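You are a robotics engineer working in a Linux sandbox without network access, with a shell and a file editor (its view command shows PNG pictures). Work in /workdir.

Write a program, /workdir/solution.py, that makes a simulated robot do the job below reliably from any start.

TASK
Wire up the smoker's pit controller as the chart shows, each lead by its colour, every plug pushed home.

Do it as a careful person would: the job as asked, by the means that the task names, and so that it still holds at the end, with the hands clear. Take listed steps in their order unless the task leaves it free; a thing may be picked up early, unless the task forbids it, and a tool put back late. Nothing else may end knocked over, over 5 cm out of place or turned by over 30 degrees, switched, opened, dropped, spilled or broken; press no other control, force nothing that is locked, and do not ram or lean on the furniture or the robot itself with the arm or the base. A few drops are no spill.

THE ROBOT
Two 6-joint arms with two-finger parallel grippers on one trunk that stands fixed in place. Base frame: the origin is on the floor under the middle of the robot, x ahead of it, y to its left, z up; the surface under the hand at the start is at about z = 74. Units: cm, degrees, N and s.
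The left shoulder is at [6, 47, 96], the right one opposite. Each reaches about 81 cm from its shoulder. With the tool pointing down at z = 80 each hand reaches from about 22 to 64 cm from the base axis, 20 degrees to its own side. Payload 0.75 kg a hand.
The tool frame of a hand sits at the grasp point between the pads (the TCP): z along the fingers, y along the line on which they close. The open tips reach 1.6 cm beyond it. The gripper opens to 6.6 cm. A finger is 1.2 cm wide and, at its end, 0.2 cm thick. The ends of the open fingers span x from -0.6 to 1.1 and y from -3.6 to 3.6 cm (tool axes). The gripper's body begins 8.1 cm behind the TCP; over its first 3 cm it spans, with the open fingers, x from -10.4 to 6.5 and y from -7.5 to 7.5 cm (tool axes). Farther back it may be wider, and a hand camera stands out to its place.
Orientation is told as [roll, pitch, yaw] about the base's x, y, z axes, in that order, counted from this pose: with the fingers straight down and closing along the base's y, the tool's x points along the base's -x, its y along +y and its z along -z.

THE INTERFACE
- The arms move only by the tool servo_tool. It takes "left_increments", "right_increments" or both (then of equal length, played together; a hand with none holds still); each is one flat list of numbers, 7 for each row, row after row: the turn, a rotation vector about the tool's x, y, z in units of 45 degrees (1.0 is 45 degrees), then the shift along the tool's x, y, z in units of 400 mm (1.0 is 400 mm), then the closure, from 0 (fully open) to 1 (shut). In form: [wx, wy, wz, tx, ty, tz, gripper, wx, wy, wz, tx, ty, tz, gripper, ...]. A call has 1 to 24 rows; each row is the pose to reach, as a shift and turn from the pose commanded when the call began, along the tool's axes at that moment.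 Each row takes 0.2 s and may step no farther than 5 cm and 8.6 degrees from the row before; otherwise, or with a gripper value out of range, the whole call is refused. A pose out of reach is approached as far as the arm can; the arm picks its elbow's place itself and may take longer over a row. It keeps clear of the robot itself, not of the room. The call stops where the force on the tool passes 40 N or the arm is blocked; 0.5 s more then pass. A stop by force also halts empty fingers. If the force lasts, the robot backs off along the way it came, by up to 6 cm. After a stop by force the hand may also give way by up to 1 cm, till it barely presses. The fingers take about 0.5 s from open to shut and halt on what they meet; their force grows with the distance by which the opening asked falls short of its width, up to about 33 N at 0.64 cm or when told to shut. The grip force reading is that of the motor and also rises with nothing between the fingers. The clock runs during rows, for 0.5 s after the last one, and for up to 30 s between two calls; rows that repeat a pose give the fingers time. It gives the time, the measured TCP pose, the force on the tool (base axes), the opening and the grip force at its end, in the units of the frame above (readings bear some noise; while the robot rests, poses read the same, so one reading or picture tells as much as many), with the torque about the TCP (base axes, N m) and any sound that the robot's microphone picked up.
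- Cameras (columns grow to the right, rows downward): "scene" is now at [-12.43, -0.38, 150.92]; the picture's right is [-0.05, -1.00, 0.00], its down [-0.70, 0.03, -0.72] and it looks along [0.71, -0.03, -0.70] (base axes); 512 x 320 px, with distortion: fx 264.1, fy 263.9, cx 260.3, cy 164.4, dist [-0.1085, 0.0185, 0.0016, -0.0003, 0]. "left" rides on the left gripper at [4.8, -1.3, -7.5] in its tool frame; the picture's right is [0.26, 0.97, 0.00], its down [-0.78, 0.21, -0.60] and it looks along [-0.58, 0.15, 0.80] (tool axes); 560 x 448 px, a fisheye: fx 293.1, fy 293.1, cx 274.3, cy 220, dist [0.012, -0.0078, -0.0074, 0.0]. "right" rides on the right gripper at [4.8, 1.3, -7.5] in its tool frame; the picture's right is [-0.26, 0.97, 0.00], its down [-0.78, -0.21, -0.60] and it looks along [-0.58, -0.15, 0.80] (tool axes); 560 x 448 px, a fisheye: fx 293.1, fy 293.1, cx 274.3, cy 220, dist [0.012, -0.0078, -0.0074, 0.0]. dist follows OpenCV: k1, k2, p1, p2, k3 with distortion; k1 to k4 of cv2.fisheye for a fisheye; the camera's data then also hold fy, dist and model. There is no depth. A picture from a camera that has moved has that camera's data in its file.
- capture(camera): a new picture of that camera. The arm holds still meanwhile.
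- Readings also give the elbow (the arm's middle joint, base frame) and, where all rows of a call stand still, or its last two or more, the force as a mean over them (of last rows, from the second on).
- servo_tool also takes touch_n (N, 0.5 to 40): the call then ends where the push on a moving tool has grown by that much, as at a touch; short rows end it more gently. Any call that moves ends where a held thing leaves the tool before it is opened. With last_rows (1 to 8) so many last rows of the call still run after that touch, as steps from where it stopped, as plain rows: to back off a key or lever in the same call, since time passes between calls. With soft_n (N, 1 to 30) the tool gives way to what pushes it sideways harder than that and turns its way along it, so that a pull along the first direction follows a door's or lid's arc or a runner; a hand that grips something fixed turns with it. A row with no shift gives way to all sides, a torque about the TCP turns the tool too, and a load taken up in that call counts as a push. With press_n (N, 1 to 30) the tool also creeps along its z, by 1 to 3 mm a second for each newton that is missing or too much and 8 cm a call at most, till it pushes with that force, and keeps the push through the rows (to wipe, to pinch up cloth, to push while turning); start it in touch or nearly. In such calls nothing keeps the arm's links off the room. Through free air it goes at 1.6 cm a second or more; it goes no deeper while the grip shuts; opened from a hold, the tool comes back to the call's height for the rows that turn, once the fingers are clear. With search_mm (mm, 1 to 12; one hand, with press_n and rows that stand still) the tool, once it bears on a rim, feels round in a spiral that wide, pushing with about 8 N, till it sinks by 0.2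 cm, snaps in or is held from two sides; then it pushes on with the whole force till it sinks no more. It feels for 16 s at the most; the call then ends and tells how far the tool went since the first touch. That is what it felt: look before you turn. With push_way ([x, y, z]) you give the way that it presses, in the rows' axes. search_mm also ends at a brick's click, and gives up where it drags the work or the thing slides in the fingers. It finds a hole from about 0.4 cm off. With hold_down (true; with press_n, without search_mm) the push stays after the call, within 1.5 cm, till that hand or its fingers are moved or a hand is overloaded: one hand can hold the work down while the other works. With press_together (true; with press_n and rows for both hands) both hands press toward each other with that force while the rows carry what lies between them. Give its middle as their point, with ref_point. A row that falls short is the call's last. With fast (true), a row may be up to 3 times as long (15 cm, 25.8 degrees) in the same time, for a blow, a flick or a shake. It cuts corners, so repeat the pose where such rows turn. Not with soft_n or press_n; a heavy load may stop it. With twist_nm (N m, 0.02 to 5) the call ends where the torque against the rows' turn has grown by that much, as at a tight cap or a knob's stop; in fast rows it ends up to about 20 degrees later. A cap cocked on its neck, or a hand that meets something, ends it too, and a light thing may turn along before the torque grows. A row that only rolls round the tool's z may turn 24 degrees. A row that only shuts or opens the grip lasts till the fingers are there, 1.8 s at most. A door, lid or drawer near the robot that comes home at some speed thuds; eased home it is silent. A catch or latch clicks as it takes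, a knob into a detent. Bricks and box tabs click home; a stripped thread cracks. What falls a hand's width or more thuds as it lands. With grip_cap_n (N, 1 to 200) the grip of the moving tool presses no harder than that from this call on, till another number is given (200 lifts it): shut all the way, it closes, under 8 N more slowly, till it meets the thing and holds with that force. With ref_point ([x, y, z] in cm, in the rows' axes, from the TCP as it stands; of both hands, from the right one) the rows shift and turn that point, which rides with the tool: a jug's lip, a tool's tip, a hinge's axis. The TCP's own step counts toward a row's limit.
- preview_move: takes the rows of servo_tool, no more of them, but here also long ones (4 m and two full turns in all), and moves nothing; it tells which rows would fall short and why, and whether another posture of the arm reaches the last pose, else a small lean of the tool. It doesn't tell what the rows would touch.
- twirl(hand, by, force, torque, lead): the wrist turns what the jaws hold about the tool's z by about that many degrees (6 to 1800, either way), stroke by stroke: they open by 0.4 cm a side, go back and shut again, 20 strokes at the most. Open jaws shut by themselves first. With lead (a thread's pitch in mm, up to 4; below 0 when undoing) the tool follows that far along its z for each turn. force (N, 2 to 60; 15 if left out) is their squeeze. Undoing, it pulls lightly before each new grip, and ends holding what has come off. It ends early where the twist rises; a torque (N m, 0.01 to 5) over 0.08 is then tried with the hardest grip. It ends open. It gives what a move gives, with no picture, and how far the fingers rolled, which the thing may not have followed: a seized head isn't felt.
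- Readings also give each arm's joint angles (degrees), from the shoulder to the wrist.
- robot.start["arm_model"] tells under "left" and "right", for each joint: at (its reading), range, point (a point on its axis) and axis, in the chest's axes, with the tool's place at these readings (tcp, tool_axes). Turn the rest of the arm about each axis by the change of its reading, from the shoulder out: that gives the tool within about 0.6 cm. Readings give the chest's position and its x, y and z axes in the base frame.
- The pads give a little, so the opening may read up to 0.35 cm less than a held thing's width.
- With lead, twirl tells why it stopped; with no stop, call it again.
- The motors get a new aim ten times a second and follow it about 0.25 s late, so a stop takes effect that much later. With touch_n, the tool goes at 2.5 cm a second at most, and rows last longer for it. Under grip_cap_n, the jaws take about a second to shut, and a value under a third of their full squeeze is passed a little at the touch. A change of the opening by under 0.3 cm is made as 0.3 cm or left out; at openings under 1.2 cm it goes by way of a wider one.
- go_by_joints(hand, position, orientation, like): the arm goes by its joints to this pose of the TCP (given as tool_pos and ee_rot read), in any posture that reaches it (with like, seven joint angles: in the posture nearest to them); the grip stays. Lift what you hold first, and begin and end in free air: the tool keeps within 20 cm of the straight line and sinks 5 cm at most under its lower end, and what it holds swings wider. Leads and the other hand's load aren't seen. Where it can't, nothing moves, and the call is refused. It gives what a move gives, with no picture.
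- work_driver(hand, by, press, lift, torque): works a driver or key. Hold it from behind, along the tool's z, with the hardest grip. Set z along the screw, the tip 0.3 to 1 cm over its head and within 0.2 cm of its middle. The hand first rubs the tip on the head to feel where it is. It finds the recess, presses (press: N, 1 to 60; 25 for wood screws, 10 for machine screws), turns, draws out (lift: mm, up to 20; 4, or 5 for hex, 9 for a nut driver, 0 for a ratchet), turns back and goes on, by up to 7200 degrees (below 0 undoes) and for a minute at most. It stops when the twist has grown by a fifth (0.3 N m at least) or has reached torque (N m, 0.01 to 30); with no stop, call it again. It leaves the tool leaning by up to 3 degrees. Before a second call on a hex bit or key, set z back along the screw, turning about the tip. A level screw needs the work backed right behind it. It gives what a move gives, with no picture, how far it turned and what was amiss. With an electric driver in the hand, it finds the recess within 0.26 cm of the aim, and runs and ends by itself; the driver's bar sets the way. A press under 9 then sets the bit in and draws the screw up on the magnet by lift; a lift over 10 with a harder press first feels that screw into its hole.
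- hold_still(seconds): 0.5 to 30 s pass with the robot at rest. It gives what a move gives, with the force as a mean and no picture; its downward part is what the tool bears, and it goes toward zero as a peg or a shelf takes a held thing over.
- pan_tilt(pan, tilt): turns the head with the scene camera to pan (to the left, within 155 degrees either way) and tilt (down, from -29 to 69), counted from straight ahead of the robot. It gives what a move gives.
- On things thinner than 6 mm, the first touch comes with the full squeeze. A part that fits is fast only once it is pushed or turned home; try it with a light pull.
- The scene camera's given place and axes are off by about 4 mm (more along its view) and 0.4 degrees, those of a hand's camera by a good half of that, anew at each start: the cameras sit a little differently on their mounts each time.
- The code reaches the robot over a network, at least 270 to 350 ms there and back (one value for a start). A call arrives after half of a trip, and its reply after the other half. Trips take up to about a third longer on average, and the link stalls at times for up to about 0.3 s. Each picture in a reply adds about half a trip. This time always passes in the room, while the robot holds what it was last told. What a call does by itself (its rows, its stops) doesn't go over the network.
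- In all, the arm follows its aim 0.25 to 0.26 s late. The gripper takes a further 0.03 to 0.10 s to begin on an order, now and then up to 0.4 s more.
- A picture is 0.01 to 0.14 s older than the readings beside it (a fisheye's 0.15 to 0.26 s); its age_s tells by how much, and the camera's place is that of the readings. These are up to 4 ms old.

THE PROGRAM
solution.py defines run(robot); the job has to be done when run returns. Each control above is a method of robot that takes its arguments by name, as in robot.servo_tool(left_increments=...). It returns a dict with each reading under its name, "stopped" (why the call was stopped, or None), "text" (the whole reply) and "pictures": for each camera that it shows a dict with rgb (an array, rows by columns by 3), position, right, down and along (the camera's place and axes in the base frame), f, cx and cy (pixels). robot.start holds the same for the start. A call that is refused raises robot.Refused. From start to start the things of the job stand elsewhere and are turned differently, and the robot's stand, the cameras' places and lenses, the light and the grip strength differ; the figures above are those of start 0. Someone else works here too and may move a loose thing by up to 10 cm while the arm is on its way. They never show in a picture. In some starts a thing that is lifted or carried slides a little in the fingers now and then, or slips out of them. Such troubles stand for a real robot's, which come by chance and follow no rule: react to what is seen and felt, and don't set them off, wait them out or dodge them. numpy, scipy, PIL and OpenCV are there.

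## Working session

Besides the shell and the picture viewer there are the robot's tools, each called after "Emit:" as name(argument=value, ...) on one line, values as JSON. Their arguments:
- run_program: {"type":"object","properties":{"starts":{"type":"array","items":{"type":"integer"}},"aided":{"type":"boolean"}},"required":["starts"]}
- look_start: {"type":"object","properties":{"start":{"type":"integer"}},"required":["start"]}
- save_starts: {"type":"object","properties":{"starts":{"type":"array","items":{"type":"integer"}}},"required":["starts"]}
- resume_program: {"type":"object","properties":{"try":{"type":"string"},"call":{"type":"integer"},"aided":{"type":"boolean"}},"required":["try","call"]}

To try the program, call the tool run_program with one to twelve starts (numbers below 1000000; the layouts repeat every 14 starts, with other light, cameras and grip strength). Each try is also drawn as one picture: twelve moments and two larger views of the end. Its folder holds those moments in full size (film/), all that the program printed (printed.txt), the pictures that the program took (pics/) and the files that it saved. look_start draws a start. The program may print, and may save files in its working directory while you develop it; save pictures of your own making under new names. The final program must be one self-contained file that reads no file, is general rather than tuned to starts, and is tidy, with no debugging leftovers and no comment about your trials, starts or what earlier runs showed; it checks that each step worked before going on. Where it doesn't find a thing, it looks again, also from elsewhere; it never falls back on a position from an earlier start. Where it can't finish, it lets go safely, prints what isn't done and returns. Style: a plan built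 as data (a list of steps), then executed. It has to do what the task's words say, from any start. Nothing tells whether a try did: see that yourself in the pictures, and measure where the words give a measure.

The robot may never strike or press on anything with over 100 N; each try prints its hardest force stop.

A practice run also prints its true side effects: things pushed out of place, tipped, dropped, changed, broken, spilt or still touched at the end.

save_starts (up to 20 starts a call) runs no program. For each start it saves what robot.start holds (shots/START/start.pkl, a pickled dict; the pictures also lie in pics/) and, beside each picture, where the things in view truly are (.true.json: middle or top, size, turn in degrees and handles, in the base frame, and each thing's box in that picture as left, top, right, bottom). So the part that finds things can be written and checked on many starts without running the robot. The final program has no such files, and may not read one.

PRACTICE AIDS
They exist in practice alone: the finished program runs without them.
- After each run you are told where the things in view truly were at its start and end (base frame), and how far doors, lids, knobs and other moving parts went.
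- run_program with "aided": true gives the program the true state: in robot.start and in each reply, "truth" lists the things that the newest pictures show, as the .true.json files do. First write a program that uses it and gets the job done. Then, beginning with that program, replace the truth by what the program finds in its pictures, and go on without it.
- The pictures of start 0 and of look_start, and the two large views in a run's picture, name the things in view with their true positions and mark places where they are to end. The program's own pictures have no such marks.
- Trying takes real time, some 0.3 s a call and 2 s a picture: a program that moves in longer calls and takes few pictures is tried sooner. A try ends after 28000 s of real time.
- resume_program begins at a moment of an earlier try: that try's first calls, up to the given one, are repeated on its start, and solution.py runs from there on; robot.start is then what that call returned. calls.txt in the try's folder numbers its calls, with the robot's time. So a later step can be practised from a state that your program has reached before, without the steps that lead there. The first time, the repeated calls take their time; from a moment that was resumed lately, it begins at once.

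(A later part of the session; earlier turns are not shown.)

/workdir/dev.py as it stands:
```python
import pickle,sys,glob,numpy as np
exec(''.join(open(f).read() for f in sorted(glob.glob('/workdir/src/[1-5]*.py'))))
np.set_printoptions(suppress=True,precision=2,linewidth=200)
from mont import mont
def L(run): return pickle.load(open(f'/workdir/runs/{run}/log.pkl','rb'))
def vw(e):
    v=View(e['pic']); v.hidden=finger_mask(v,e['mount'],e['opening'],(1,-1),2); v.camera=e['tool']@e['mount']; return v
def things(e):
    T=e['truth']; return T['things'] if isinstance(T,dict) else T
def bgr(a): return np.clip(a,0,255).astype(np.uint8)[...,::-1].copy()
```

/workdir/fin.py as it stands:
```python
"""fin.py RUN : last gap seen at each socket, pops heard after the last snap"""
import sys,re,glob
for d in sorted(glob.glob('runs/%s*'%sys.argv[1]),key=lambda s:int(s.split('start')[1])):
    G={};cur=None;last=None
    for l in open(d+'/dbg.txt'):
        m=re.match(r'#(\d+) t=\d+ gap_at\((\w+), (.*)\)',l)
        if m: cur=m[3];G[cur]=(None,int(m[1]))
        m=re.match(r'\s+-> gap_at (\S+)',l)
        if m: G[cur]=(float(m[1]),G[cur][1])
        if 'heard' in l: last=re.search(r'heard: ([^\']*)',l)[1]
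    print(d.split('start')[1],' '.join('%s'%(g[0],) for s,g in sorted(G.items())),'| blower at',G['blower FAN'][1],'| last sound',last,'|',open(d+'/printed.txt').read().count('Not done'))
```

Emit:
run_program(starts=[138,139,140,141,142,143,144,145,146,147,148,149], aided=false)

```text
start 138: the program ran to its end; ended at 1502 s after 745 calls; force stops 8, the hardest at 40 N; side effects: none; picture: runs/021_start138/film.png
truly, at the start (base frame, cm): yellow lead middle [35.3, 34.7, 74.3]; yellow plug middle [48.1, 37.3, 74.6], turned -101.0 degrees; yellow plug middle [46.2, 27.4, 74.6], turned -101.0 degrees; red lead middle [33.3, 16.9, 74.3]; red plug middle [46.0, 19.2, 74.6], turned -103.0 degrees; red plug middle [43.8, 9.4, 74.6], turned -103.0 degrees; blue lead middle [34.9, -5.0, 74.3]; blue plug middle [47.9, -4.5, 74.6], turned -110.0 degrees; blue plug middle [44.5, -13.9, 74.6], turned -110.0 degrees; green lead middle [31.2, -13.4, 74.4]; green plug middle [43.3, -8.3, 74.6], turned -90.0 degrees; green plug middle [43.4, -18.3, 74.6], turned -90.0 degrees; black lead middle [31.3, -38.8, 74.3]; black plug middle [39.8, -29.1, 74.6], turned -64.0 degrees; black plug middle [44.2, -38.0, 74.6], turned -64.0 degrees
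truly, at the end (base frame, cm): yellow lead middle [41.7, 15.1, 76.4]; yellow plug middle [52.8, 21.7, 78.5], turned -90.0 degrees; yellow plug middle [52.8, 4.2, 78.5], turned -90.0 degrees; red lead middle [41.9, 18.2, 75.8]; red plug middle [52.6, 30.5, 78.5], turned -90.0 degrees; red plug middle [52.6, 8.4, 78.5], turned -90.0 degrees; blue lead middle [42.0, -19.9, 75.9]; blue plug middle [52.8, -8.4, 78.5], turned -90.0 degrees; blue plug middle [52.8, -32.0, 78.5], turned -90.0 degrees; green lead middle [41.2, 8.0, 76.0]; green plug middle [52.8, 17.3, 78.5], turned -89.0 degrees; green plug middle [52.8, 0.0, 78.5], turned -90.0 degrees; black lead middle [41.1, -11.3, 76.1]; black plug middle [52.6, -4.2, 78.5], turned -90.0 degrees; black plug middle [52.6, -19.0, 78.5], turned -90.0 degrees
the fingers missed the green plug; trying again

start 139: the program ran to its end; ended at 1610 s after 777 calls; force stops 4, the hardest at 40 N; side effects: none; picture: runs/021_start139/film.png
truly, at the start (base frame, cm): yellow lead middle [28.8, 31.2, 74.3]; yellow plug middle [39.3, 39.0, 74.6], turned -76.0 degrees; yellow plug middle [41.7, 29.3, 74.6], turned -76.0 degrees; red lead middle [27.6, 8.1, 74.3]; red plug middle [39.5, 13.0, 74.6], turned -90.0 degrees; red plug middle [39.4, 3.0, 74.6], turned -90.0 degrees; blue lead middle [33.9, 2.0, 74.3]; blue plug middle [46.1, 6.7, 74.6], turned -91.0 degrees; blue plug middle [45.8, -3.3, 74.6], turned -91.0 degrees; green lead middle [35.6, -23.3, 74.3]; green plug middle [44.1, -13.3, 74.6], turned -63.0 degrees; green plug middle [48.7, -22.2, 74.7], turned -62.0 degrees; black lead middle [35.8, -27.3, 74.4]; black plug middle [48.5, -30.2, 74.6], turned -126.0 degrees; black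 plug middle [42.6, -38.3, 74.6], turned -125.0 degrees
truly, at the end (base frame, cm): yellow lead middle [41.2, 12.6, 76.1]; yellow plug middle [52.8, 21.7, 78.5], turned -90.0 degrees; yellow plug middle [52.8, 4.2, 78.5], turned -90.0 degrees; red lead middle [41.8, 19.2, 75.8]; red plug middle [52.6, 30.5, 78.5], turned -90.0 degrees; red plug middle [52.6, 8.4, 78.5], turned -90.0 degrees; blue lead middle [42.5, -18.2, 75.9]; blue plug middle [52.8, -8.4, 78.5], turned -90.0 degrees; blue plug middle [52.8, -32.0, 78.5], turned -90.0 degrees; green lead middle [44.7, 4.1, 75.9]; green plug middle [52.8, 17.3, 78.5], turned -90.0 degrees; green plug middle [52.8, 0.0, 78.5], turned -138.0 degrees; black lead middle [42.6, -14.6, 76.1]; black plug middle [52.6, -4.2, 78.5], turned -90.0 degrees; black plug middle [52.6, -19.0, 78.5], turned -90.0 degrees
the fingers missed the green plug; trying again

start 140: the program ran to its end; ended at 1422 s after 705 calls; force stops 4, the hardest at 40 N; side effects: none; picture: runs/021_start140/film.png
truly, at the start (base frame, cm): yellow lead middle [34.3, 34.9, 74.3]; yellow plug middle [42.6, 45.0, 74.6], turned -62.0 degrees; yellow plug middle [47.4, 36.2, 74.6], turned -62.0 degrees; red lead middle [32.7, 5.7, 74.6]; red plug middle [42.2, 14.4, 74.6], turned -71.0 degrees; red plug middle [45.8, 5.0, 74.6], turned -72.0 degrees; blue lead middle [33.0, 5.4, 74.5]; blue plug middle [45.3, 9.3, 74.6], turned -91.0 degrees; blue plug middle [44.7, -0.7, 74.7], turned -95.0 degrees; green lead middle [30.6, -5.8, 74.3]; green plug middle [43.4, -8.3, 74.6], turned -123.0 degrees; green plug middle [38.0, -16.7, 74.6], turned -123.0 degrees; black lead middle [35.9, -23.4, 74.3]; black plug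 middle [49.1, -20.7, 74.6], turned -107.0 degrees; black plug middle [46.3, -30.3, 74.6], turned -107.0 degrees
truly, at the end (base frame, cm): yellow lead middle [41.2, 17.5, 76.2]; yellow plug middle [52.8, 26.7, 78.5], turned -89.0 degrees; yellow plug middle [52.8, 9.2, 78.5], turned -90.0 degrees; red lead middle [41.7, 23.8, 75.8]; red plug middle [52.6, 35.5, 78.5], turned -90.0 degrees; red plug middle [52.6, 13.4, 78.5], turned -90.0 degrees; blue lead middle [42.6, -12.7, 76.0]; blue plug middle [52.8, -3.4, 78.5], turned -90.0 degrees; blue plug middle [52.8, -27.0, 78.5], turned -90.0 degrees; green lead middle [41.5, 13.8, 75.9]; green plug middle [52.8, 22.3, 78.5], turned -89.0 degrees; green plug middle [52.8, 5.0, 78.5], turned -90.0 degrees; black lead middle [41.4, -9.0, 76.1]; black plug middle [52.6, 0.8, 78.5], turned -90.0 degrees; black plug middle [52.6, -14.0, 78.5], turned -90.0 degrees
the yellow plug sticks in hub PIT

start 141: the program ran to its end; ended at 1450 s after 714 calls; force stops 4, the hardest at 40 N; side effects: none; picture: runs/021_start141/film.png
truly, at the start (base frame, cm): yellow lead middle [26.7, 27.9, 74.2]; yellow plug middle [38.5, 33.6, 74.6], turned -87.0 degrees; yellow plug middle [39.1, 23.6, 74.6], turned -87.0 degrees; red lead middle [30.5, 8.6, 74.3]; red plug middle [42.6, 13.1, 74.6], turned -93.0 degrees; red plug middle [42.2, 3.1, 74.6], turned -93.0 degrees; blue lead middle [35.2, -10.1, 74.3]; blue plug middle [46.3, -3.2, 74.6], turned -80.0 degrees; blue plug middle [48.0, -13.0, 74.6], turned -80.0 degrees; green lead middle [30.0, -25.5, 74.3]; green plug middle [39.5, -16.5, 74.6], turned -69.0 degrees; green plug middle [43.1, -25.9, 74.6], turned -69.0 degrees; black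 lead middle [32.8, -39.6, 74.3]; black plug middle [43.8, -32.7, 74.6], turned -81.0 degrees; black plug middle [45.4, -42.6, 74.6], turned -81.0 degrees
truly, at the end (base frame, cm): yellow lead middle [41.2, 7.6, 76.2]; yellow plug middle [52.8, 16.7, 78.5], turned -89.0 degrees; yellow plug middle [52.8, -0.8, 78.5], turned -89.0 degrees; red lead middle [41.7, 14.4, 76.0]; red plug middle [52.6, 25.5, 78.5], turned -89.0 degrees; red plug middle [52.6, 3.4, 78.5], turned -90.0 degrees; blue lead middle [42.1, -23.9, 76.0]; blue plug middle [52.8, -13.4, 78.5], turned -90.0 degrees; blue plug middle [52.8, -37.0, 78.5], turned -90.0 degrees; green lead middle [41.3, 3.9, 76.0]; green plug middle [52.8, 12.3, 78.5], turned -90.0 degrees; green plug middle [52.8, -5.0, 78.5], turned -90.0 degrees; black lead middle [42.0, -19.7, 76.3]; black plug middle [52.6, -9.2, 78.5], turned -90.0 degrees; black plug middle [52.6, -24.0, 78.5], turned -90.0 degrees

start 142: the program ran to its end; ended at 1470 s after 735 calls; force stops 5, the hardest at 40 N; side effects: none; picture: runs/021_start142/film.png
truly, at the start (base frame, cm): yellow lead middle [29.9, 23.2, 74.4]; yellow plug middle [37.6, 33.8, 74.6], turned -59.0 degrees; yellow plug middle [42.8, 25.3, 74.6], turned -59.0 degrees; red lead middle [29.5, 15.4, 74.3]; red plug middle [41.7, 19.9, 74.7], turned -94.0 degrees; red plug middle [41.0, 9.8, 74.6], turned -92.0 degrees; blue lead middle [27.4, -5.2, 74.3]; blue plug middle [37.6, 3.0, 74.6], turned -74.0 degrees; blue plug middle [40.4, -6.6, 74.6], turned -74.0 degrees; green lead middle [28.0, -22.4, 74.3]; green plug middle [39.3, -15.7, 74.6], turned -82.0 degrees; green plug middle [40.7, -25.6, 74.6], turned -82.0 degrees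; black lead middle [29.7, -42.1, 74.3]; black plug middle [39.6, -33.8, 74.6], turned -73.0 degrees; black plug middle [42.6, -43.4, 74.6], turned -73.0 degrees
truly, at the end (base frame, cm): yellow lead middle [38.4, 11.4, 77.3]; yellow plug middle [47.8, 16.7, 78.5], turned -90.0 degrees; yellow plug middle [47.8, -0.8, 78.5], turned -89.0 degrees; red lead middle [40.2, 12.7, 76.9]; red plug middle [47.6, 25.5, 78.5], turned -89.0 degrees; red plug middle [47.6, 3.4, 78.5], turned -90.0 degrees; blue lead middle [37.3, -23.5, 75.9]; blue plug middle [47.8, -13.4, 78.5], turned -90.0 degrees; blue plug middle [47.8, -37.0, 78.5], turned -90.0 degrees; green lead middle [36.3, 3.2, 75.9]; green plug middle [47.9, 12.3, 78.5], turned -90.0 degrees; green plug middle [47.8, -5.0, 78.5], turned -90.0 degrees; black lead middle [36.8, -18.8, 76.6]; black plug middle [47.6, -9.2, 78.5], turned -90.0 degrees; black plug middle [47.6, -24.0, 78.5], turned -172.0 degrees
the fingers missed the yellow plug; trying again

start 143: the program ran to its end; ended at 1484 s after 723 calls; force stops 11, the hardest at 40 N; side effects: none; picture: runs/021_start143/film.png
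truly, at the start (base frame, cm): yellow lead middle [28.6, 25.5, 74.3]; yellow plug middle [37.1, 35.5, 74.6], turned -63.0 degrees; yellow plug middle [41.6, 26.6, 74.6], turned -63.0 degrees; red lead middle [33.1, 6.9, 74.3]; red plug middle [45.0, 11.8, 74.6], turned -91.0 degrees; red plug middle [45.0, 1.8, 74.6], turned -91.0 degrees; blue lead middle [32.8, 0.7, 74.4]; blue plug middle [45.1, 5.4, 74.6], turned -94.0 degrees; blue plug middle [44.6, -4.6, 74.6], turned -88.0 degrees; green lead middle [30.1, -13.5, 74.3]; green plug middle [37.2, -2.4, 74.7], turned -57.0 degrees; green plug middle [42.9, -10.6, 74.6], turned -55.0 degrees; black lead middle [31.5, -36.7, 74.3]; black plug middle [41.2, -28.2, 74.6], turned -72.0 degrees; black plug middle [44.3, -37.7, 74.6], turned -72.0 degrees
truly, at the end (base frame, cm): yellow lead middle [41.8, 15.2, 76.3]; yellow plug middle [52.8, 21.7, 78.5], turned -90.0 degrees; yellow plug middle [52.8, 4.2, 78.5], turned -90.0 degrees; red lead middle [41.8, 18.7, 75.9]; red plug middle [52.6, 30.5, 78.5], turned -90.0 degrees; red plug middle [52.6, 8.4, 78.5], turned -90.0 degrees; blue lead middle [42.2, -18.8, 76.0]; blue plug middle [52.8, -8.4, 78.5], turned -90.0 degrees; blue plug middle [52.8, -32.0, 78.5], turned -90.0 degrees; green lead middle [41.5, 8.2, 76.4]; green plug middle [52.8, 0.0, 78.5], turned 90.0 degrees; green plug middle [52.8, 17.3, 78.5], turned 90.0 degrees; black lead middle [41.1, -11.2, 76.1]; black plug middle [52.6, -4.2, 78.5], turned -90.0 degrees; black plug middle [52.6, -19.0, 78.5], turned -90.0 degrees
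the right arm was stopped: stopped in row 14 (right hand): the held thing left the tool; the commanded pose is now the measured one; trying again

start 144: the program ran to its end; ended at 1438 s after 732 calls; force stops 9, the hardest at 40 N; side effects: none; picture: runs/021_start144/film.png
truly, at the start (base frame, cm): yellow lead middle [30.8, 36.9, 74.3]; yellow plug middle [43.9, 37.6, 74.6], turned -110.0 degrees; yellow plug middle [40.5, 28.1, 74.6], turned -110.0 degrees; red lead middle [32.9, 14.3, 74.4]; red plug middle [42.6, 22.7, 74.6], turned -71.0 degrees; red plug middle [45.8, 13.2, 74.6], turned -74.0 degrees; blue lead middle [32.3, 2.7, 74.3]; blue plug middle [45.0, 5.4, 74.7], turned -100.0 degrees; blue plug middle [43.2, -4.4, 74.6], turned -101.0 degrees; green lead middle [37.2, -13.2, 74.3]; green plug middle [49.3, -8.0, 74.6], turned -89.0 degrees; green plug middle [49.4, -18.0, 74.6], turned -89.0 degrees; black lead middle [27.3, -31.5, 74.2]; black plug middle [39.8, -28.4, 74.6], turned -99.0 degrees; black plug middle [38.2, -38.3, 74.6], turned -99.0 degrees
truly, at the end (base frame, cm): yellow lead middle [41.2, 12.4, 76.1]; yellow plug middle [52.8, 21.7, 78.5], turned -90.0 degrees; yellow plug middle [52.8, 4.2, 78.5], turned -90.0 degrees; red lead middle [41.7, 19.2, 75.9]; red plug middle [52.6, 30.5, 78.5], turned -90.0 degrees; red plug middle [52.6, 8.4, 78.5], turned -90.0 degrees; blue lead middle [42.4, -18.7, 75.7]; blue plug middle [52.8, -8.4, 78.5], turned -90.0 degrees; blue plug middle [52.8, -32.0, 78.5], turned -90.0 degrees; green lead middle [41.4, 8.7, 75.9]; green plug middle [52.8, 17.3, 78.5], turned -90.0 degrees; green plug middle [52.8, 0.0, 78.5], turned -90.0 degrees; black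 lead middle [41.1, -11.2, 76.1]; black plug middle [52.6, -4.2, 78.5], turned -90.0 degrees; black plug middle [52.6, -19.0, 78.5], turned -90.0 degrees
the blue plug sticks in controller DAMPER

start 145: the program ran to its end; ended at 1448 s after 722 calls; force stops 4, the hardest at 40 N; side effects: none; picture: runs/021_start145/film.png
truly, at the start (base frame, cm): yellow lead middle [32.7, 35.9, 74.3]; yellow plug middle [44.0, 42.6, 74.6], turned -81.0 degrees; yellow plug middle [45.5, 32.7, 74.6], turned -81.0 degrees; red lead middle [33.1, 18.5, 74.4]; red plug middle [43.2, 27.1, 74.6], turned -70.0 degrees; red plug middle [45.5, 17.6, 74.6], turned -71.0 degrees; blue lead middle [36.0, 5.7, 74.5]; blue plug middle [46.9, 11.7, 74.6], turned -86.0 degrees; blue plug middle [49.1, 2.1, 74.6], turned -84.0 degrees; green lead middle [30.7, -9.5, 74.4]; green plug middle [42.7, -4.1, 74.6], turned -87.0 degrees; green plug middle [43.0, -14.0, 74.6], turned -90.0 degrees; black lead middle [28.4, -21.0, 74.3]; black plug middle [41.3, -22.4, 74.6], turned -120.0 degrees; black plug middle [36.3, -31.1, 74.6], turned -120.0 degrees
truly, at the end (base frame, cm): yellow lead middle [41.2, 18.0, 76.1]; yellow plug middle [52.8, 26.7, 78.5], turned -90.0 degrees; yellow plug middle [52.8, 9.2, 78.5], turned -90.0 degrees; red lead middle [43.0, 22.5, 76.3]; red plug middle [52.6, 35.5, 78.5], turned 91.0 degrees; red plug middle [52.6, 13.4, 78.5], turned -90.0 degrees; blue lead middle [42.8, -12.4, 76.1]; blue plug middle [52.8, -3.4, 78.5], turned -90.0 degrees; blue plug middle [52.8, -27.0, 78.5], turned -90.0 degrees; green lead middle [43.3, 15.3, 77.6]; green plug middle [52.8, 22.3, 78.5], turned -89.0 degrees; green plug middle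 [52.8, 5.0, 78.5], turned 90.0 degrees; black lead middle [41.9, -9.1, 76.1]; black plug middle [52.6, 0.8, 78.5], turned -90.0 degrees; black plug middle [52.6, -14.0, 78.5], turned 89.0 degrees
the fingers have no firm hold on the blue plug; trying again
the fingers missed the blue plug; trying again

start 146: the program ran to its end; ended at 3210 s after 1520 calls; force stops 13, the hardest at 40 N; side effects: none; picture: runs/021_start146/film.png
truly, at the start (base frame, cm): yellow lead middle [28.8, 36.1, 74.3]; yellow plug middle [42.5, 36.3, 74.6], turned -101.0 degrees; yellow plug middle [38.1, 28.7, 74.6], turned -104.0 degrees; red lead middle [32.5, 19.6, 74.3]; red plug middle [45.6, 18.7, 74.6], turned -110.0 degrees; red plug middle [40.8, 10.1, 74.6], turned -117.0 degrees; blue lead middle [34.0, -7.2, 74.3]; blue plug middle [44.2, 1.0, 74.6], turned -74.0 degrees; blue plug middle [47.0, -8.7, 74.6], turned -74.0 degrees; green lead middle [27.1, -17.6, 74.3]; green plug middle [34.0, -6.4, 74.7], turned -54.0 degrees; green plug middle [39.8, -14.5, 74.6], turned -54.0 degrees; black lead middle [36.8, -42.7, 74.3]; black plug middle [47.6, -35.6, 74.6], turned -80.0 degrees; black plug middle [49.4, -45.5, 74.6], turned -80.0 degrees
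truly, at the end (base frame, cm): yellow lead middle [41.3, 7.7, 76.3]; yellow plug middle [52.8, -0.8, 78.5], turned 90.0 degrees; yellow plug middle [52.8, 16.7, 78.5], turned 90.0 degrees; red lead middle [41.7, 14.4, 76.0]; red plug middle [52.6, 25.5, 78.5], turned -90.0 degrees; red plug middle [52.6, 3.4, 78.5], turned -90.0 degrees; blue lead middle [42.7, -23.1, 75.8]; blue plug middle [52.8, -13.4, 78.5], turned -90.0 degrees; blue plug middle [52.8, -37.0, 78.5], turned -90.0 degrees; green lead middle [49.5, -1.0, 77.6]; green plug middle [52.8, -5.0, 78.5], turned -173.0 degrees; green plug middle [52.8, 12.3, 78.5], turned 92.0 degrees; black lead middle [42.0, -17.7, 77.8]; black plug middle [52.6, -9.2, 78.5], turned 90.0 degrees; black plug middle [52.6, -24.0, 78.5], turned -90.0 degrees
the green plug sticks in hub MEAT
the green plug could not be picked up
the green plug sticks in controller MEAT
the green plug does not snap into controller MEAT
the green plug sticks in controller MEAT
the green plug does not snap into controller MEAT
the green plug sticks in controller MEAT
the green lead could not be plugged into controller MEAT
the black plug has slid in the fingers
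the green plug does not snap into controller MEAT

start 147: the program ran to its end; ended at 1352 s after 661 calls; force stops 6, the hardest at 40 N; side effects: none; picture: runs/021_start147/film.png
truly, at the start (base frame, cm): yellow lead middle [34.3, 34.4, 74.3]; yellow plug middle [44.6, 42.6, 74.6], turned -74.0 degrees; yellow plug middle [47.3, 32.9, 74.6], turned -74.0 degrees; red lead middle [25.3, 11.2, 74.2]; red plug middle [38.2, 10.0, 74.6], turned -117.0 degrees; red plug middle [33.4, 1.0, 74.7], turned -123.0 degrees; blue lead middle [29.2, -1.6, 74.4]; blue plug middle [41.0, 5.0, 74.6], turned -79.0 degrees; blue plug middle [41.5, -5.1, 74.6], turned -86.0 degrees; green lead middle [25.3, -12.4, 74.2]; green plug middle [37.6, -9.0, 74.7], turned -102.0 degrees; green plug middle [36.9, -19.5, 74.6], turned -101.0 degrees; black lead middle [28.7, -26.3, 74.3]; black plug middle [41.7, -26.2, 74.6], turned -115.0 degrees; black plug middle [37.7, -35.3, 74.6], turned -114.0 degrees
truly, at the end (base frame, cm): yellow lead middle [41.2, 12.7, 76.3]; yellow plug middle [52.8, 21.7, 78.5], turned -90.0 degrees; yellow plug middle [52.8, 4.2, 78.5], turned -90.0 degrees; red lead middle [41.8, 19.5, 75.7]; red plug middle [52.6, 30.5, 78.5], turned -90.0 degrees; red plug middle [52.6, 8.4, 78.4], turned -90.0 degrees; blue lead middle [42.1, -18.8, 76.0]; blue plug middle [52.8, -8.4, 78.5], turned -90.0 degrees; blue plug middle [52.8, -32.0, 78.5], turned -90.0 degrees; green lead middle [42.2, 6.6, 77.0]; green plug middle [52.8, 0.0, 78.5], turned 90.0 degrees; green plug middle [52.8, 17.3, 78.5], turned -89.0 degrees; black lead middle [42.0, -15.0, 76.2]; black plug middle [52.6, -4.2, 78.5], turned -90.0 degrees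; black plug middle [52.6, -19.0, 78.5], turned -91.0 degrees

start 148: the program ran to its end; ended at 2115 s after 1031 calls; force stops 8, the hardest at 40 N; side effects: none; picture: runs/021_start148/film.png
truly, at the start (base frame, cm): yellow lead middle [35.4, 38.4, 74.3]; yellow plug middle [48.5, 37.1, 74.6], turned -118.0 degrees; yellow plug middle [43.8, 28.3, 74.6], turned -118.0 degrees; red lead middle [34.8, 15.4, 74.3]; red plug middle [47.5, 18.3, 74.6], turned -96.0 degrees; red plug middle [45.6, 9.1, 74.7], turned -98.0 degrees; blue lead middle [33.2, 4.2, 74.4]; blue plug middle [45.7, 1.1, 74.6], turned -126.0 degrees; blue plug middle [40.1, -7.2, 74.6], turned -126.0 degrees; green lead middle [32.5, -18.2, 74.3]; green plug middle [45.7, -17.8, 74.6], turned -111.0 degrees; green plug middle [42.1, -27.1, 74.6], turned -111.0 degrees; black lead middle [26.7, -35.2, 74.2]; black plug middle [39.1, -31.4, 74.6], turned -96.0 degrees; black plug middle [38.0, -41.4, 74.6], turned -96.0 degrees; wiring chart middle [77.8, -8.9, 91.8], turned -94.0 degrees
truly, at the end (base frame, cm): yellow lead middle [41.4, 7.1, 76.4]; yellow plug middle [52.8, 16.7, 78.5], turned -89.0 degrees; yellow plug middle [52.8, -0.8, 78.5], turned -90.0 degrees; red lead middle [43.1, 12.8, 77.4]; red plug middle [52.6, 25.5, 78.5], turned 90.0 degrees; red plug middle [52.6, 3.4, 78.5], turned 90.0 degrees; blue lead middle [42.3, -23.5, 75.9]; blue plug middle [52.8, -13.4, 78.5], turned -90.0 degrees; blue plug middle [52.8, -37.0, 78.5], turned -90.0 degrees; green lead middle [41.5, 4.8, 75.8]; green plug middle [52.8, 12.3, 78.5], turned -90.0 degrees; green plug middle [52.8, -5.0, 78.5], turned -90.0 degrees; black lead middle [41.1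, -16.2, 76.1]; black plug middle [52.6, -9.2, 78.5], turned -90.0 degrees
the red plug has slid in the fingers

start 149: the program ran to its end; ended at 1448 s after 712 calls; force stops 2, the hardest at 40 N; side effects: none; picture: runs/021_start149/film.png
truly, at the start (base frame, cm): yellow lead middle [32.3, 37.3, 74.3]; yellow plug middle [45.3, 39.0, 74.6], turned -105.0 degrees; yellow plug middle [42.7, 29.4, 74.6], turned -105.0 degrees; red lead middle [31.4, 6.0, 74.5]; red plug middle [43.0, 11.6, 74.6], turned -94.0 degrees; red plug middle [43.4, 1.4, 74.6], turned -84.0 degrees; blue lead middle [31.0, 5.4, 74.3]; blue plug middle [44.0, 5.6, 74.6], turned -106.0 degrees; blue plug middle [40.4, -4.1, 74.7], turned -116.0 degrees; green lead middle [28.7, -20.9, 74.4]; green plug middle [38.8, -11.7, 74.6], turned -69.0 degrees; green plug middle [41.4, -21.7, 74.7], turned -68.0 degrees; black lead middle [36.2, -30.4, 74.3]; black plug middle [48.5, -26.5, 74.6], turned -96.0 degrees; black plug middle [47.6, -36.5, 74.6], turned -96.0 degrees
truly, at the end (base frame, cm): yellow lead middle [41.2, 12.3, 76.1]; yellow plug middle [52.8, 21.7, 78.5], turned -89.0 degrees; yellow plug middle [52.8, 4.2, 78.5], turned -90.0 degrees; red lead middle [41.8, 19.3, 75.8]; red plug middle [52.6, 30.5, 78.5], turned -90.0 degrees; red plug middle [52.6, 8.4, 78.5], turned -90.0 degrees; blue lead middle [41.9, -20.2, 75.9]; blue plug middle [52.8, -8.4, 78.5], turned -90.0 degrees; blue plug middle [52.8, -32.0, 78.5], turned -90.0 degrees; green lead middle [41.3, 8.9, 75.9]; green plug middle [52.8, 17.3, 78.5], turned -89.0 degrees; green plug middle [52.8, 0.0, 78.5], turned -90.0 degrees; black lead middle [41.1, -11.4, 76.0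]; black plug middle [52.6, -4.2, 78.5], turned -90.0 degrees; black plug middle [52.6, -19.0, 78.5], turned -90.0 degrees
```

```bash
cd /workdir && python3 sm.py 021; python3 fin.py 021
```

```text
138 bluD#39:lhpi+ bluC#77:lhpi-+ redD#136:lhpi+ redC#174:lhpi+ greD#216:lhp!lhp^dhpwi+ greC#300:lhp^dhpi+ yelC#373:lhp^i+ yelD#415:lhp^i+ blaC#464:lhpi+ blaD#501:lhp^i+ || PT PT PT PT PT PT PT PT PT PT
139 bluD#40:lhpi+ bluC#83:lhpi+ redD#134:lhpwi+ redC#174:lhpi+ greD#216:lhp^dhpwi+ greC#282:lhp!lhp^dhp^dhp^i+ yelC#395:lhp^i+ yelD#440:lhp^i+ blaD#483:lhp^i+ blaC#531:lhp^i+ || PT PT PT PT PT PT PT PT PT PT
140 PART#37:lhplhpwwi+i+ bluC#123:lhpi+ redC#166:lhpi+ greD#208:lhp^dhpwi+ greC#273:lhp^i+ yelC#319:lhp^i+ yelD#358:lhp^i-=!T+ blaC#418:lhp^i+ blaD#460:lhp^i+ || PT PT PT PT PT PT PT PT PT PT
141 bluD#39:lhpi+ bluC#76:lhpi+ redD#119:lhpi+ redC#156:lhpi+ greD#196:lhpdhpwi+ greC#256:lhp^dhpi+ yelC#320:lhpi+ yelD#359:lhp^i+ blaC#402:lhp^i+ blaD#441:lhlhp^i+ || PT PT PT PT PT PT PT PT PT PT
142 bluD#39:lhpi+ bluC#76:lhpi+ redC#116:lhpi+ redD#154:lhpi+ greD#193:lhp^dhpwi+ greC#262:lhpdhpi+ yelC#330:lhp^i+ yelD#372:lhp!lhpdhpi+ blaC#448:lhp^i+ blaD#491:lhp^i+ || PT PT PT PT PT PT PT PT PT PT
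143 bluD#40:lhpi+ bluC#81:lhpi+ redD#134:lhpwi+ redC#177:lhpi+ greD#217:lhpd!lhp^dhpwi+ greC#309:lhp^i+ yelC#353:lhp^i+ yelD#392:lhp^i+ blaC#437:lhpi+ blaD#479:lhp^i+ || PT PT PT PT PT PT PT PT PT PT
144 bluD#40:lhpi+ bluC#81:lhpi-=!T+ redD#145:lhpwi+ redC#200:lhpi+ greD#242:lhp^dhpwi+ greC#305:lhp^i+ yelC#350:lhpdhpi+ yelD#409:lhp^i+ blaC#452:lhpi+ blaD#490:lhpi+ || PT PT PT PT PT PT PT PT PT PT
145 bluD#40:lhpi+ bluC#80:lhplhp!lhpdhpi+ redD#187:lhpwi+ redC#227:lhpi+ greD#267:lhhp^wi+ greC#316:lhpi+ yelC#360:lhpi+ yelD#397:lhpi+ blaC#439:lhp^i+ blaD#477:lhpi+ || PT PT PT PT PT PT PT PT PT PT
146 bluD#39:lhpi+ bluC#84:lhpi+ redC#126:lhpi+ redD#167:lhpi+ greD#208:lhp^dhpwi-=!T+ greC#292:lhhpdhpdhpdhpdhpdhpdhpdhpdhpd LAY_OUT#470:T(POP)i+ greC#504:lhpdhpdhpdhpdhpdhpdhpdhpi-=!T-dlhpi-=!T-dlhp^i-=! yelC#828:lhpdhpi+ yelD#885:lhp^i+ blaC#928:lhp^i~!dlhpi+ blaD#1011:lhp^i+ || PT PT PT PT PT PT PT PT PT greC#1239:T-dlhp^i+ PT PT PT PT PT PT PT PT PT PT
147 bluD#39:lhpi+ bluC#83:lhpi+ redD#125:lhpwi+ redC#168:lhpi+ greD#209:lhpwi+ greC#252:lhpi+ yelC#294:lhpi+ yelD#331:lhp^i+ blaC#375:lhp^i+ blaD#417:lhp^i+ || PT PT PT PT PT PT PT PT PT PT
148 bluD#40:lhpi+ bluC#81:lhpi+ redD#129:lhpwi+ redC#171:lhpi+ greD#215:lhp^dhpwi+ greC#279:lhpd(POP)hpi+ yelC#350:lhpdhpi+ yelD#409:lhpi+ blaC#454:lhpi+ blaD#492:lhpi+ || PT PT PT PT PT PT PT PT PT redC#725:lhhp^i~!dlhpi+ PT PT PT PT PT PT PT PT PT PT
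149 PART#37:lhplhpwwi+i+ bluC#125:lhpi+ redC#170:lhpi+ greD#210:lhpdhpwi+ greC#274:lhp^dhpi+ yelC#341:lhpi+ yelD#380:lhp^i+ blaC#426:lhp^i+ blaD#467:lhpi+ || PT PT PT PT PT PT PT PT PT PT
138 0.0 -0.11 -0.01 -0.1 -0.01 -0.02 -0.0 -0.03 -0.01 0.02 | blower at 740 | last sound snap | 0
139 0.01 -0.02 0.0 -0.06 0.06 0.05 0.04 -0.01 0.01 0.07 | blower at 772 | last sound snap | 0
140 -0.01 -0.22 -0.03 -0.06 0.03 0.05 0.01 -0.04 -0.03 -0.03 | blower at 700 | last sound snap | 0
141 0.01 -0.02 0.02 -0.1 0.0 0.07 0.02 -0.01 -0.01 0.0 | blower at 709 | last sound snap | 0
142 0.02 -0.04 -0.03 -0.04 0.04 0.01 0.03 0.01 -0.02 0.02 | blower at 730 | last sound snap | 0
143 0.02 -0.06 0.0 -0.05 0.07 0.04 0.04 -0.02 0.03 0.01 | blower at 718 | last sound snap | 0
144 -0.0 -0.13 -0.03 -0.21 0.03 0.01 0.02 -0.04 -0.01 -0.01 | blower at 727 | last sound snap | 0
145 0.0 -0.11 0.01 -0.18 -0.04 -0.0 0.02 -0.15 -0.04 -0.02 | blower at 717 | last sound snap | 0
146 0.0 -0.15 0.0 -0.14 0.0 0.05 0.07 -0.04 0.02 0.0 | blower at 1515 | last sound snap | 0
147 0.02 -0.09 -0.0 -0.1 0.12 0.06 0.09 -0.07 -0.01 0.03 | blower at 656 | last sound snap | 0
148 -0.01 -0.06 0.01 -0.03 0.1 0.02 0.05 0.0 0.0 0.05 | blower at 1026 | last sound snap | 0
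149 0.01 -0.04 0.0 -0.14 0.11 0.07 0.05 -0.03 0.01 0.04 | blower at 707 | last sound snap | 0
```

View /workdir/runs/021_start148/film.png

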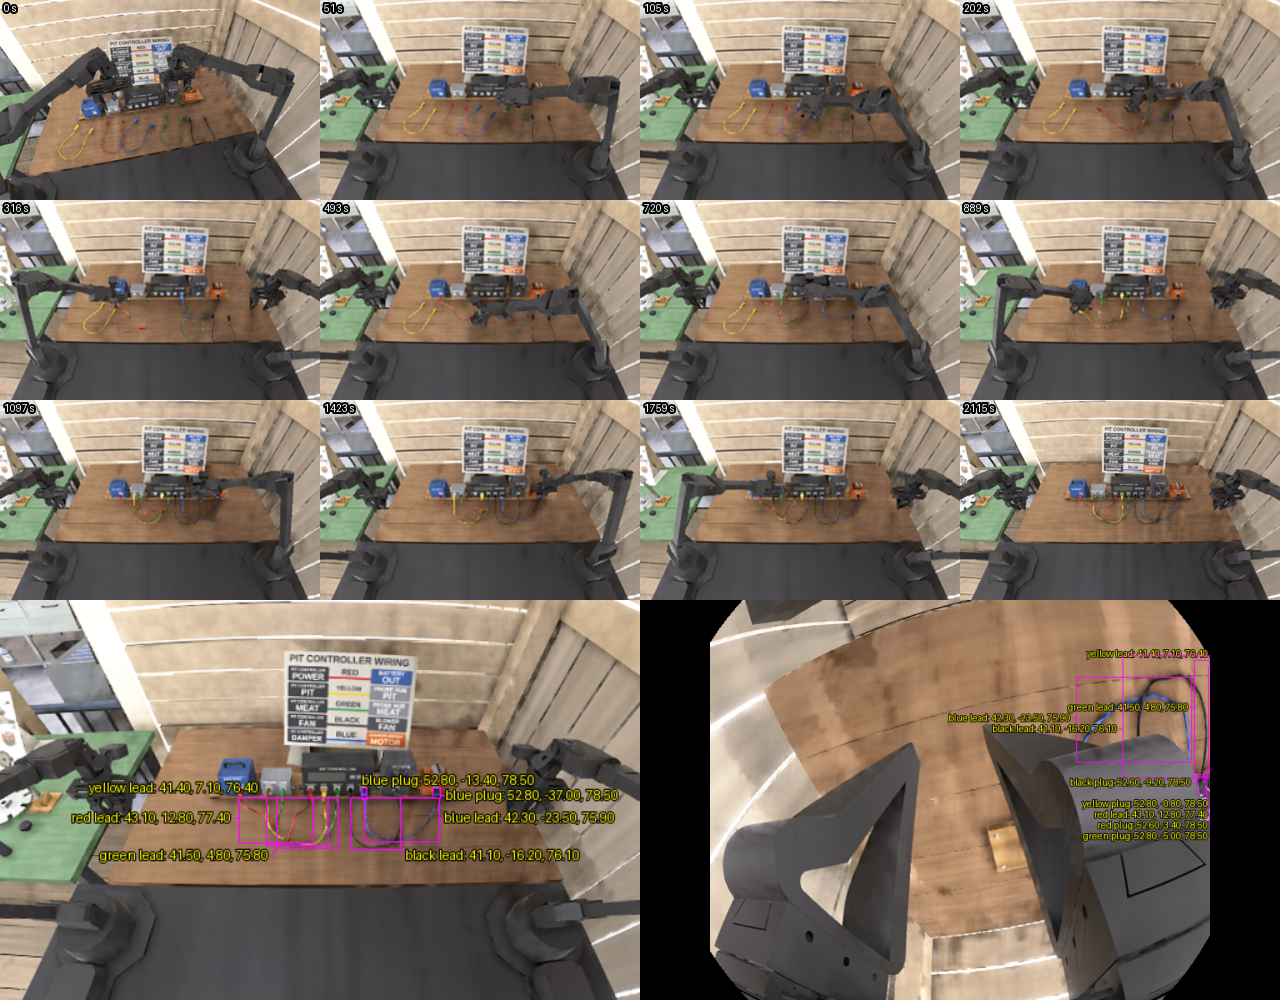

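View /workdir/runs/021_start146/film.png

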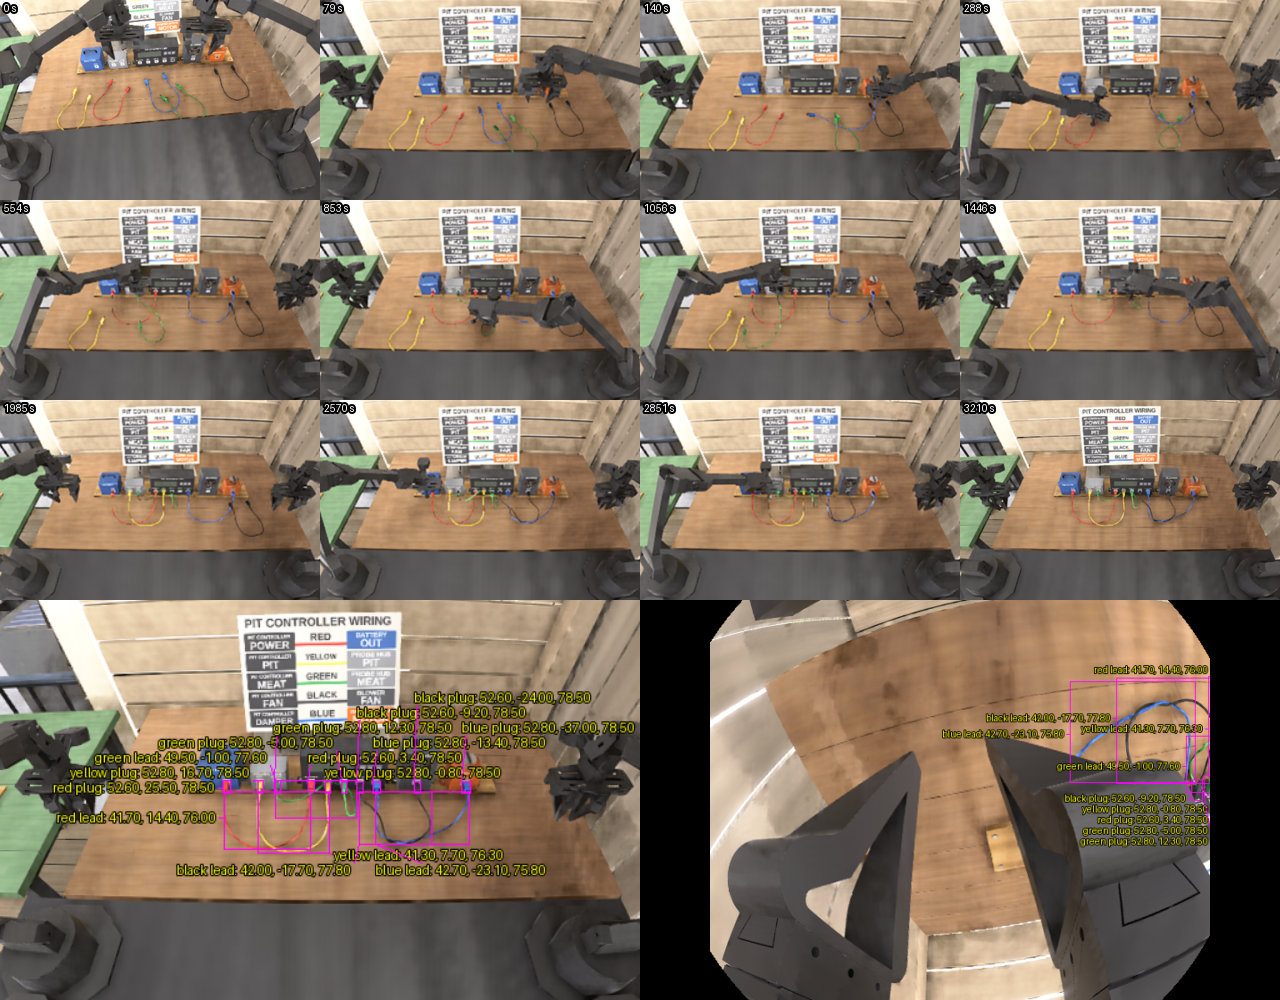

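```bash
cd /workdir && cat tr.sh; cat mv.py; cat zoom.py; ./tr.sh 021_start146 280 480 | cut -c1-220 | head -150
```

```text
#!/bin/bash
# tr.sh RUN from to : top-level trace
grep -E "^#|!!|heard|->  ?(locate|gap_at|push_home|choose)|measured|fingers 0.0|STOP" runs/$1/dbg.txt | grep -v -E "survey\(|let_go\(|withdraw|draw_free|push_home\(" | awk -v a=$2 -v b=$3 '{ if (match($0,/#[0-9]+/)) n=substr($0,RSTART+1,RLENGTH-1)+0; if (n>=a && n<=b) print }' | sed -E 's/controller //; s/ +/ /g; s/F \[.*q /q /; s/\[0\. 0\. /[/g; s/\[ ?-?0\. -?0\. /[/g; s/ -3\.85//g' | cut -c1-${W:-130}
"""mv.py cols scale RUNSUFFIX:n ... : looks of several runs (first look after call n), upright"""
from dev import *
import os
ims=[];cache={}
for a in sys.argv[3:]:
    r,n=a.split(':');r=os.environ.get('R','013')+'_start'+r
    l=cache.setdefault(r,None) or L(r);cache[r]=l
    e=next(e for e in l if e['n']>=int(n))
    im=bgr(e['pic']['rgb'])[::-1,::-1].copy()
    if os.environ.get('FIT'):
        v=vw(e)
        for c,P,_ in e.get('fits',[])[:1]:
            seen=inverse(v.camera)@P
            for u in v.pixels(carry(seen,plug_outline(v,c,seen)[:,:3])): cv2.circle(im,(int(round(559-u[0])),int(round(447-u[1]))),0,(255,0,255),-1)
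    x0,x1,y0,y1=map(int,os.environ.get('CROP','0,560,0,448').split(','));im=im[y0:y1,x0:x1].copy()
    cv2.putText(im,a.split(':')[0]+':%d'%e['n'],(5,18),0,.6,(255,0,255),2);ims.append(im)
mont(ims,int(sys.argv[1]),'v/m.png',float(sys.argv[2]))
"""zoom.py cols RUN:n:x:y ... : enlarged top views round (x,y) from the look at/after call n"""
from dev import *
import os
ims=[];cache={};R=float(os.environ.get('RAD',13))
for a in sys.argv[2:]:
    r,n,x,y=a.split(':');r=os.environ.get('R','014')+'_start'+r
    l=cache.get(r) or L(r);cache[r]=l
    e=next(e for e in l if e['n']>=int(n));v=vw(e);st=R/250
    im,_=top_view(v,e['pic']['rgb'],float(x)+np.arange(R,-R,-st),float(y)+np.arange(R,-R,-st),TABLE+.5)
    im=bgr(im);cv2.putText(im,a.split(':')[0]+':%d'%e['n'],(5,18),0,.6,(255,0,255),2);ims.append(im)
mont(ims,int(sys.argv[1]),'v/m.png',1)
 #285 fingers 0.0 -> 1.20 q [ 40. 49. 65. -10. 56. 48.]
#285 t=593 snap_in(left:green:hub MEAT)
 #287 ['heard: snap']
#290 t=606 gap_at(green, hub MEAT)
 -> gap_at 0.00
#292 t=608 plug_in(green, MEAT)
#292 t=608 gap_at(green, MEAT)
#292 t=608 locate(green, MEAT, [])
 -> locate [-18.7 15.33] [12.]
 -> choose [right [-19.55 15.14 -2.36] [ 180. 42. -168.] hold0.0 None]
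#295 t=616 examine(right, green, [-18.7 15.33] [12.], [-19.55 15.14 -2.36] [ 180. 42. -168.])
 measured green 117/117 [-18.63 15.35] [7.8] None
 -> choose [left [-18.99 15.3 -2.28] [-180. 26. -172.2] hold0.0 [-16. 8.] [0.]]
 -> choose [left [-18.99 15.3 -2.28] [-180. 26. -172.2] hold0.0 [-16. 8.] [0.]]
#299 t=624 examine(left, green, [-18.63 15.35] [7.8], [-18.99 15.3 -2.28] [-180. 26. -172.2])
 measured green 113/125 [-18.81 15.4] [7.8] None
 -> choose [left [-19.16 15.35 -2.28] [-180. 26. -172.2] hold0.0 [-14.5 6.5] [0.]]
#304 t=638 pick(left, green, [-18.81 15.4] [7.8], [-19.16 15.35 -2.28] [-180. 26. -172.2], hold0.0)
 #312 fingers 0.0 -> 1.20 q [ 61. 37. 101. -38. 40. 102.]
#312 t=652 lift(left:green:MEAT, [-18.81 15.4] [7.8])
#313 t=654 lay_down(left:green:MEAT, [-14.5 6.5] [0.], [-0.36 0. 1.57] [-180. 26. -180.])
 -> choose [right [-14.99 6.5 -2.29] [180. 30. 180.] hold0.0 None]
#318 t=668 examine(right, green, [-14.5 6.5] [0.], [-14.99 6.5 -2.29] [180. 30. 180.])
 measured green 130/130 [-14.48 6.72 -3.67] [-25.5 0. -3.4] None
 -> choose [right [-14.84 6.74 -2.11] [180. 26. 176.6] hold0.0 [-16. 2.] [-40.]]
#323 t=681 pick(right, green, [-14.48 6.72 -3.67] [-18. 0. -3.4], [-14.84 6.74 -2.11] [180. 26. 176.6], hold0.0)
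 #333 fingers 0.0 -> 1.20 q [ 65. 59. 55. -32. 61. 78.]
#333 t=700 lift(right:green:MEAT, [-14.48 6.72 -3.67] [-18. 0. -3.4])
#334 t=703 lay_down(right:green:MEAT, [-16. 2.] [-40.], [-0.36 0. 1.74] [-180. 26. -180.])
 -> choose [right [-16.37 2.31 -2.29] [180. 30. 140.] hold0.0 None]
#339 t=717 examine(right, green, [-16. 2.] [-40.], [-16.37 2.31 -2.29] [180. 30. 140.])
 measured green 119/119 [-13.7 4.51 -3.72] [ 57.6 -0.3 -14.9] None
 -> choose [right [-14.05 4.6 -2.16] [-180. 26. 165.1] hold0.0 [-16. 0.5] [-40.]]
#343 t=722 pick(right, green, [-13.7 4.51 -3.72] [-18. -0.3 -14.9], [-14.05 4.6 -2.16] [-180. 26. 165.1], hold0.0)
 #352 fingers 0.0 -> 1.20 q [ 63. 59. 55. -32. 65. 88.]
#352 t=742 lift(right:green:MEAT, [-13.7 4.51 -3.72] [-18. -0.3 -14.9])
#353 t=744 lay_down(right:green:MEAT, [-16. 0.5] [-40.], [-0.36 -0. 1.69] [-180. 26. -180.])
 -> choose [right [-16.37 0.81 -2.29] [180. 30. 140.] hold0.0 None]
#358 t=758 examine(right, green, [-16. 0.5] [-40.], [-16.37 0.81 -2.29] [180. 30. 140.])
 measured green 113/128 [-15.9 0.92 -3.79] [ 67.7 -1.6 -43.8] None
 -> choose [right [-16.16 1.17 -2.23] [180. 26. 136.2] hold0.0 [-16. -4.] [-40.]]
#362 t=763 pick(right, green, [-15.9 0.92 -3.79] [-18. -1.6 -43.8], [-16.16 1.17 -2.23] [180. 26. 136.2], hold0.0)
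 #370 fingers 0.0 -> 1.18 q [ 64. 58. 57. -31. 75. 114.]
#370 t=779 lift(right:green:MEAT, [-15.9 0.92 -3.79] [-18. -1.6 -43.8])
#371 t=781 lay_down(right:green:MEAT, [-16. -4.] [-40.], [-0.36 0. 1.62] [180. 26. 180.])
 -> choose [right [-16.37 -3.69 -2.29] [180. 30. 140.] hold0.0 None]
#376 t=795 examine(right, green, [-16. -4.] [-40.], [-16.37 -3.69 -2.29] [180. 30. 140.])
 measured green 129/140 [-15.99 -3.27 -3.24] [-27.3 -6.6 -48.5] None
 -> choose [right [-16.22 -3. -1.68] [180. 26. 131.5] hold0.0 [-16. 2.] [-40.]]
#380 t=800 pick(right, green, [-15.99 -3.27 -3.24] [-18. -6.6 -48.5], [-16.22 -3. -1.68] [180. 26. 131.5], hold0.0)
 #390 fingers 0.0 -> 1.20 q [ 61. 53. 67. -30. 73. 118.]
#390 t=819 lift(right:green:MEAT, [-15.99 -3.27 -3.24] [-18. -6.6 -48.5])
#391 t=821 lay_down(right:green:MEAT, [-16. 2.] [-40.], [-0.36 0. 2.17] [180. 26. 180.])
 -> choose [right [-16.37 2.31 -2.29] [180. 30. 140.] hold0.0 None]
#396 t=835 examine(right, green, [-16. 2.] [-40.], [-16.37 2.31 -2.29] [180. 30. 140.])
 measured green 113/128 [-15.87 2.04 -3.71] [-20.7 -1. -44.5] None
 -> choose [right [-16.12 2.29 -2.14] [180. 26. 135.5] hold0.0 [-16. -2.5] [-40.]]
#400 t=840 pick(right, green, [-15.87 2.04 -3.71] [-18. -1. -44.5], [-16.12 2.29 -2.14] [180. 26. 135.5], hold0.0)
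 #408 fingers 0.0 -> 1.20 q [ 64. 61. 51. -31. 78. 114.]
#408 t=857 lift(right:green:MEAT, [-15.87 2.04 -3.71] [-18. -1. -44.5])
#409 t=859 lay_down(right:green:MEAT, [-16. -2.5] [-40.], [-0.36 -0. 1.71] [180. 26. 180.])
 -> choose [right [-16.37 -2.19 -2.29] [180. 30. 140.] hold0.0 None]
#414 t=872 examine(right, green, [-16. -2.5] [-40.], [-16.37 -2.19 -2.29] [180. 30. 140.])
 measured green 130/140 [-15.79 -1.66 -3.38] [ 56.7 -9.5 -41.8] None
 -> choose [right [-16.06 -1.42 -1.82] [180. 26. 138.2] hold0.0 [-17.5 2.] [-40.]]
#418 t=877 pick(right, green, [-15.79 -1.66 -3.38] [-18. -9.5 -41.8], [-16.06 -1.42 -1.82] [180. 26. 138.2], hold0.0)
 #427 fingers 0.0 -> 1.20 q [ 63. 54. 65. -33. 72. 115.]
#427 t=894 lift(right:green:MEAT, [-15.79 -1.66 -3.38] [-18. -9.5 -41.8])
#428 t=896 lay_down(right:green:MEAT, [-17.5 2.] [-40.], [-0.36 0. 2.03] [-180. 26. -180.])
 -> choose [right [-17.87 2.31 -2.29] [180. 30. 140.] hold0.0 None]
#433 t=910 examine(right, green, [-17.5 2.] [-40.], [-17.87 2.31 -2.29] [180. 30. 140.])
 measured green 115/129 [-17.34 2.11 -3.72] [-19.2 -1.1 -45.5] None
 -> choose [right [-17.59 2.37 -2.16] [180. 26. 134.5] hold0.0 [-16. -2.5] [-40.]]
#437 t=915 pick(right, green, [-17.34 2.11 -3.72] [-18. -1.1 -45.5], [-17.59 2.37 -2.16] [180. 26. 134.5], hold0.0)
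 #445 fingers 0.0 -> 1.20 q [ 66. 60. 54. -30. 78. 116.]
#445 t=930 lift(right:green:MEAT, [-17.34 2.11 -3.72] [-18. -1.1 -45.5])
#446 t=932 lay_down(right:green:MEAT, [-16. -2.5] [-40.], [-0.36 -0. 1.69] [-180. 26. -180.])
 -> choose [right [-16.37 -2.19 -2.29] [180. 30. 140.] hold0.0 None]
#451 t=946 examine(right, green, [-16. -2.5] [-40.], [-16.37 -2.19 -2.29] [180. 30. 140.])
 measured green 123/137 [-16.07 -1.73 -3.36] [ 57. -10.2 -41.6] None
 -> choose [right [-16.34 -1.49 -1.8 ] [180. 26. 138.4] hold0.0 [-17.5 2.] [-40.]]
#455 t=950 pick(right, green, [-16.07 -1.73 -3.36] [-18. -10.2 -41.6], [-16.34 -1.49 -1.8 ] [180. 26. 138.4], hold0.0)
 #464 fingers 0.0 -> 1.18 q [ 63. 53. 67. -32. 71. 115.]
#464 t=967 lift(right:green:MEAT, [-16.07 -1.73 -3.36] [-18. -10.2 -41.6])
#465 t=969 lay_down(right:green:MEAT, [-17.5 2.] [-40.], [-0.36 0. 2.05] [-180. 26. -180.])
 !! plug_in: the green plug could not be picked up
#470 t=982 lay_out(green, hub MEAT)
#470 t=982 gap_at(green, hub MEAT)
 -> gap_at 0.01
#473 t=993 take_hold(green, hub MEAT, 0.01)
```

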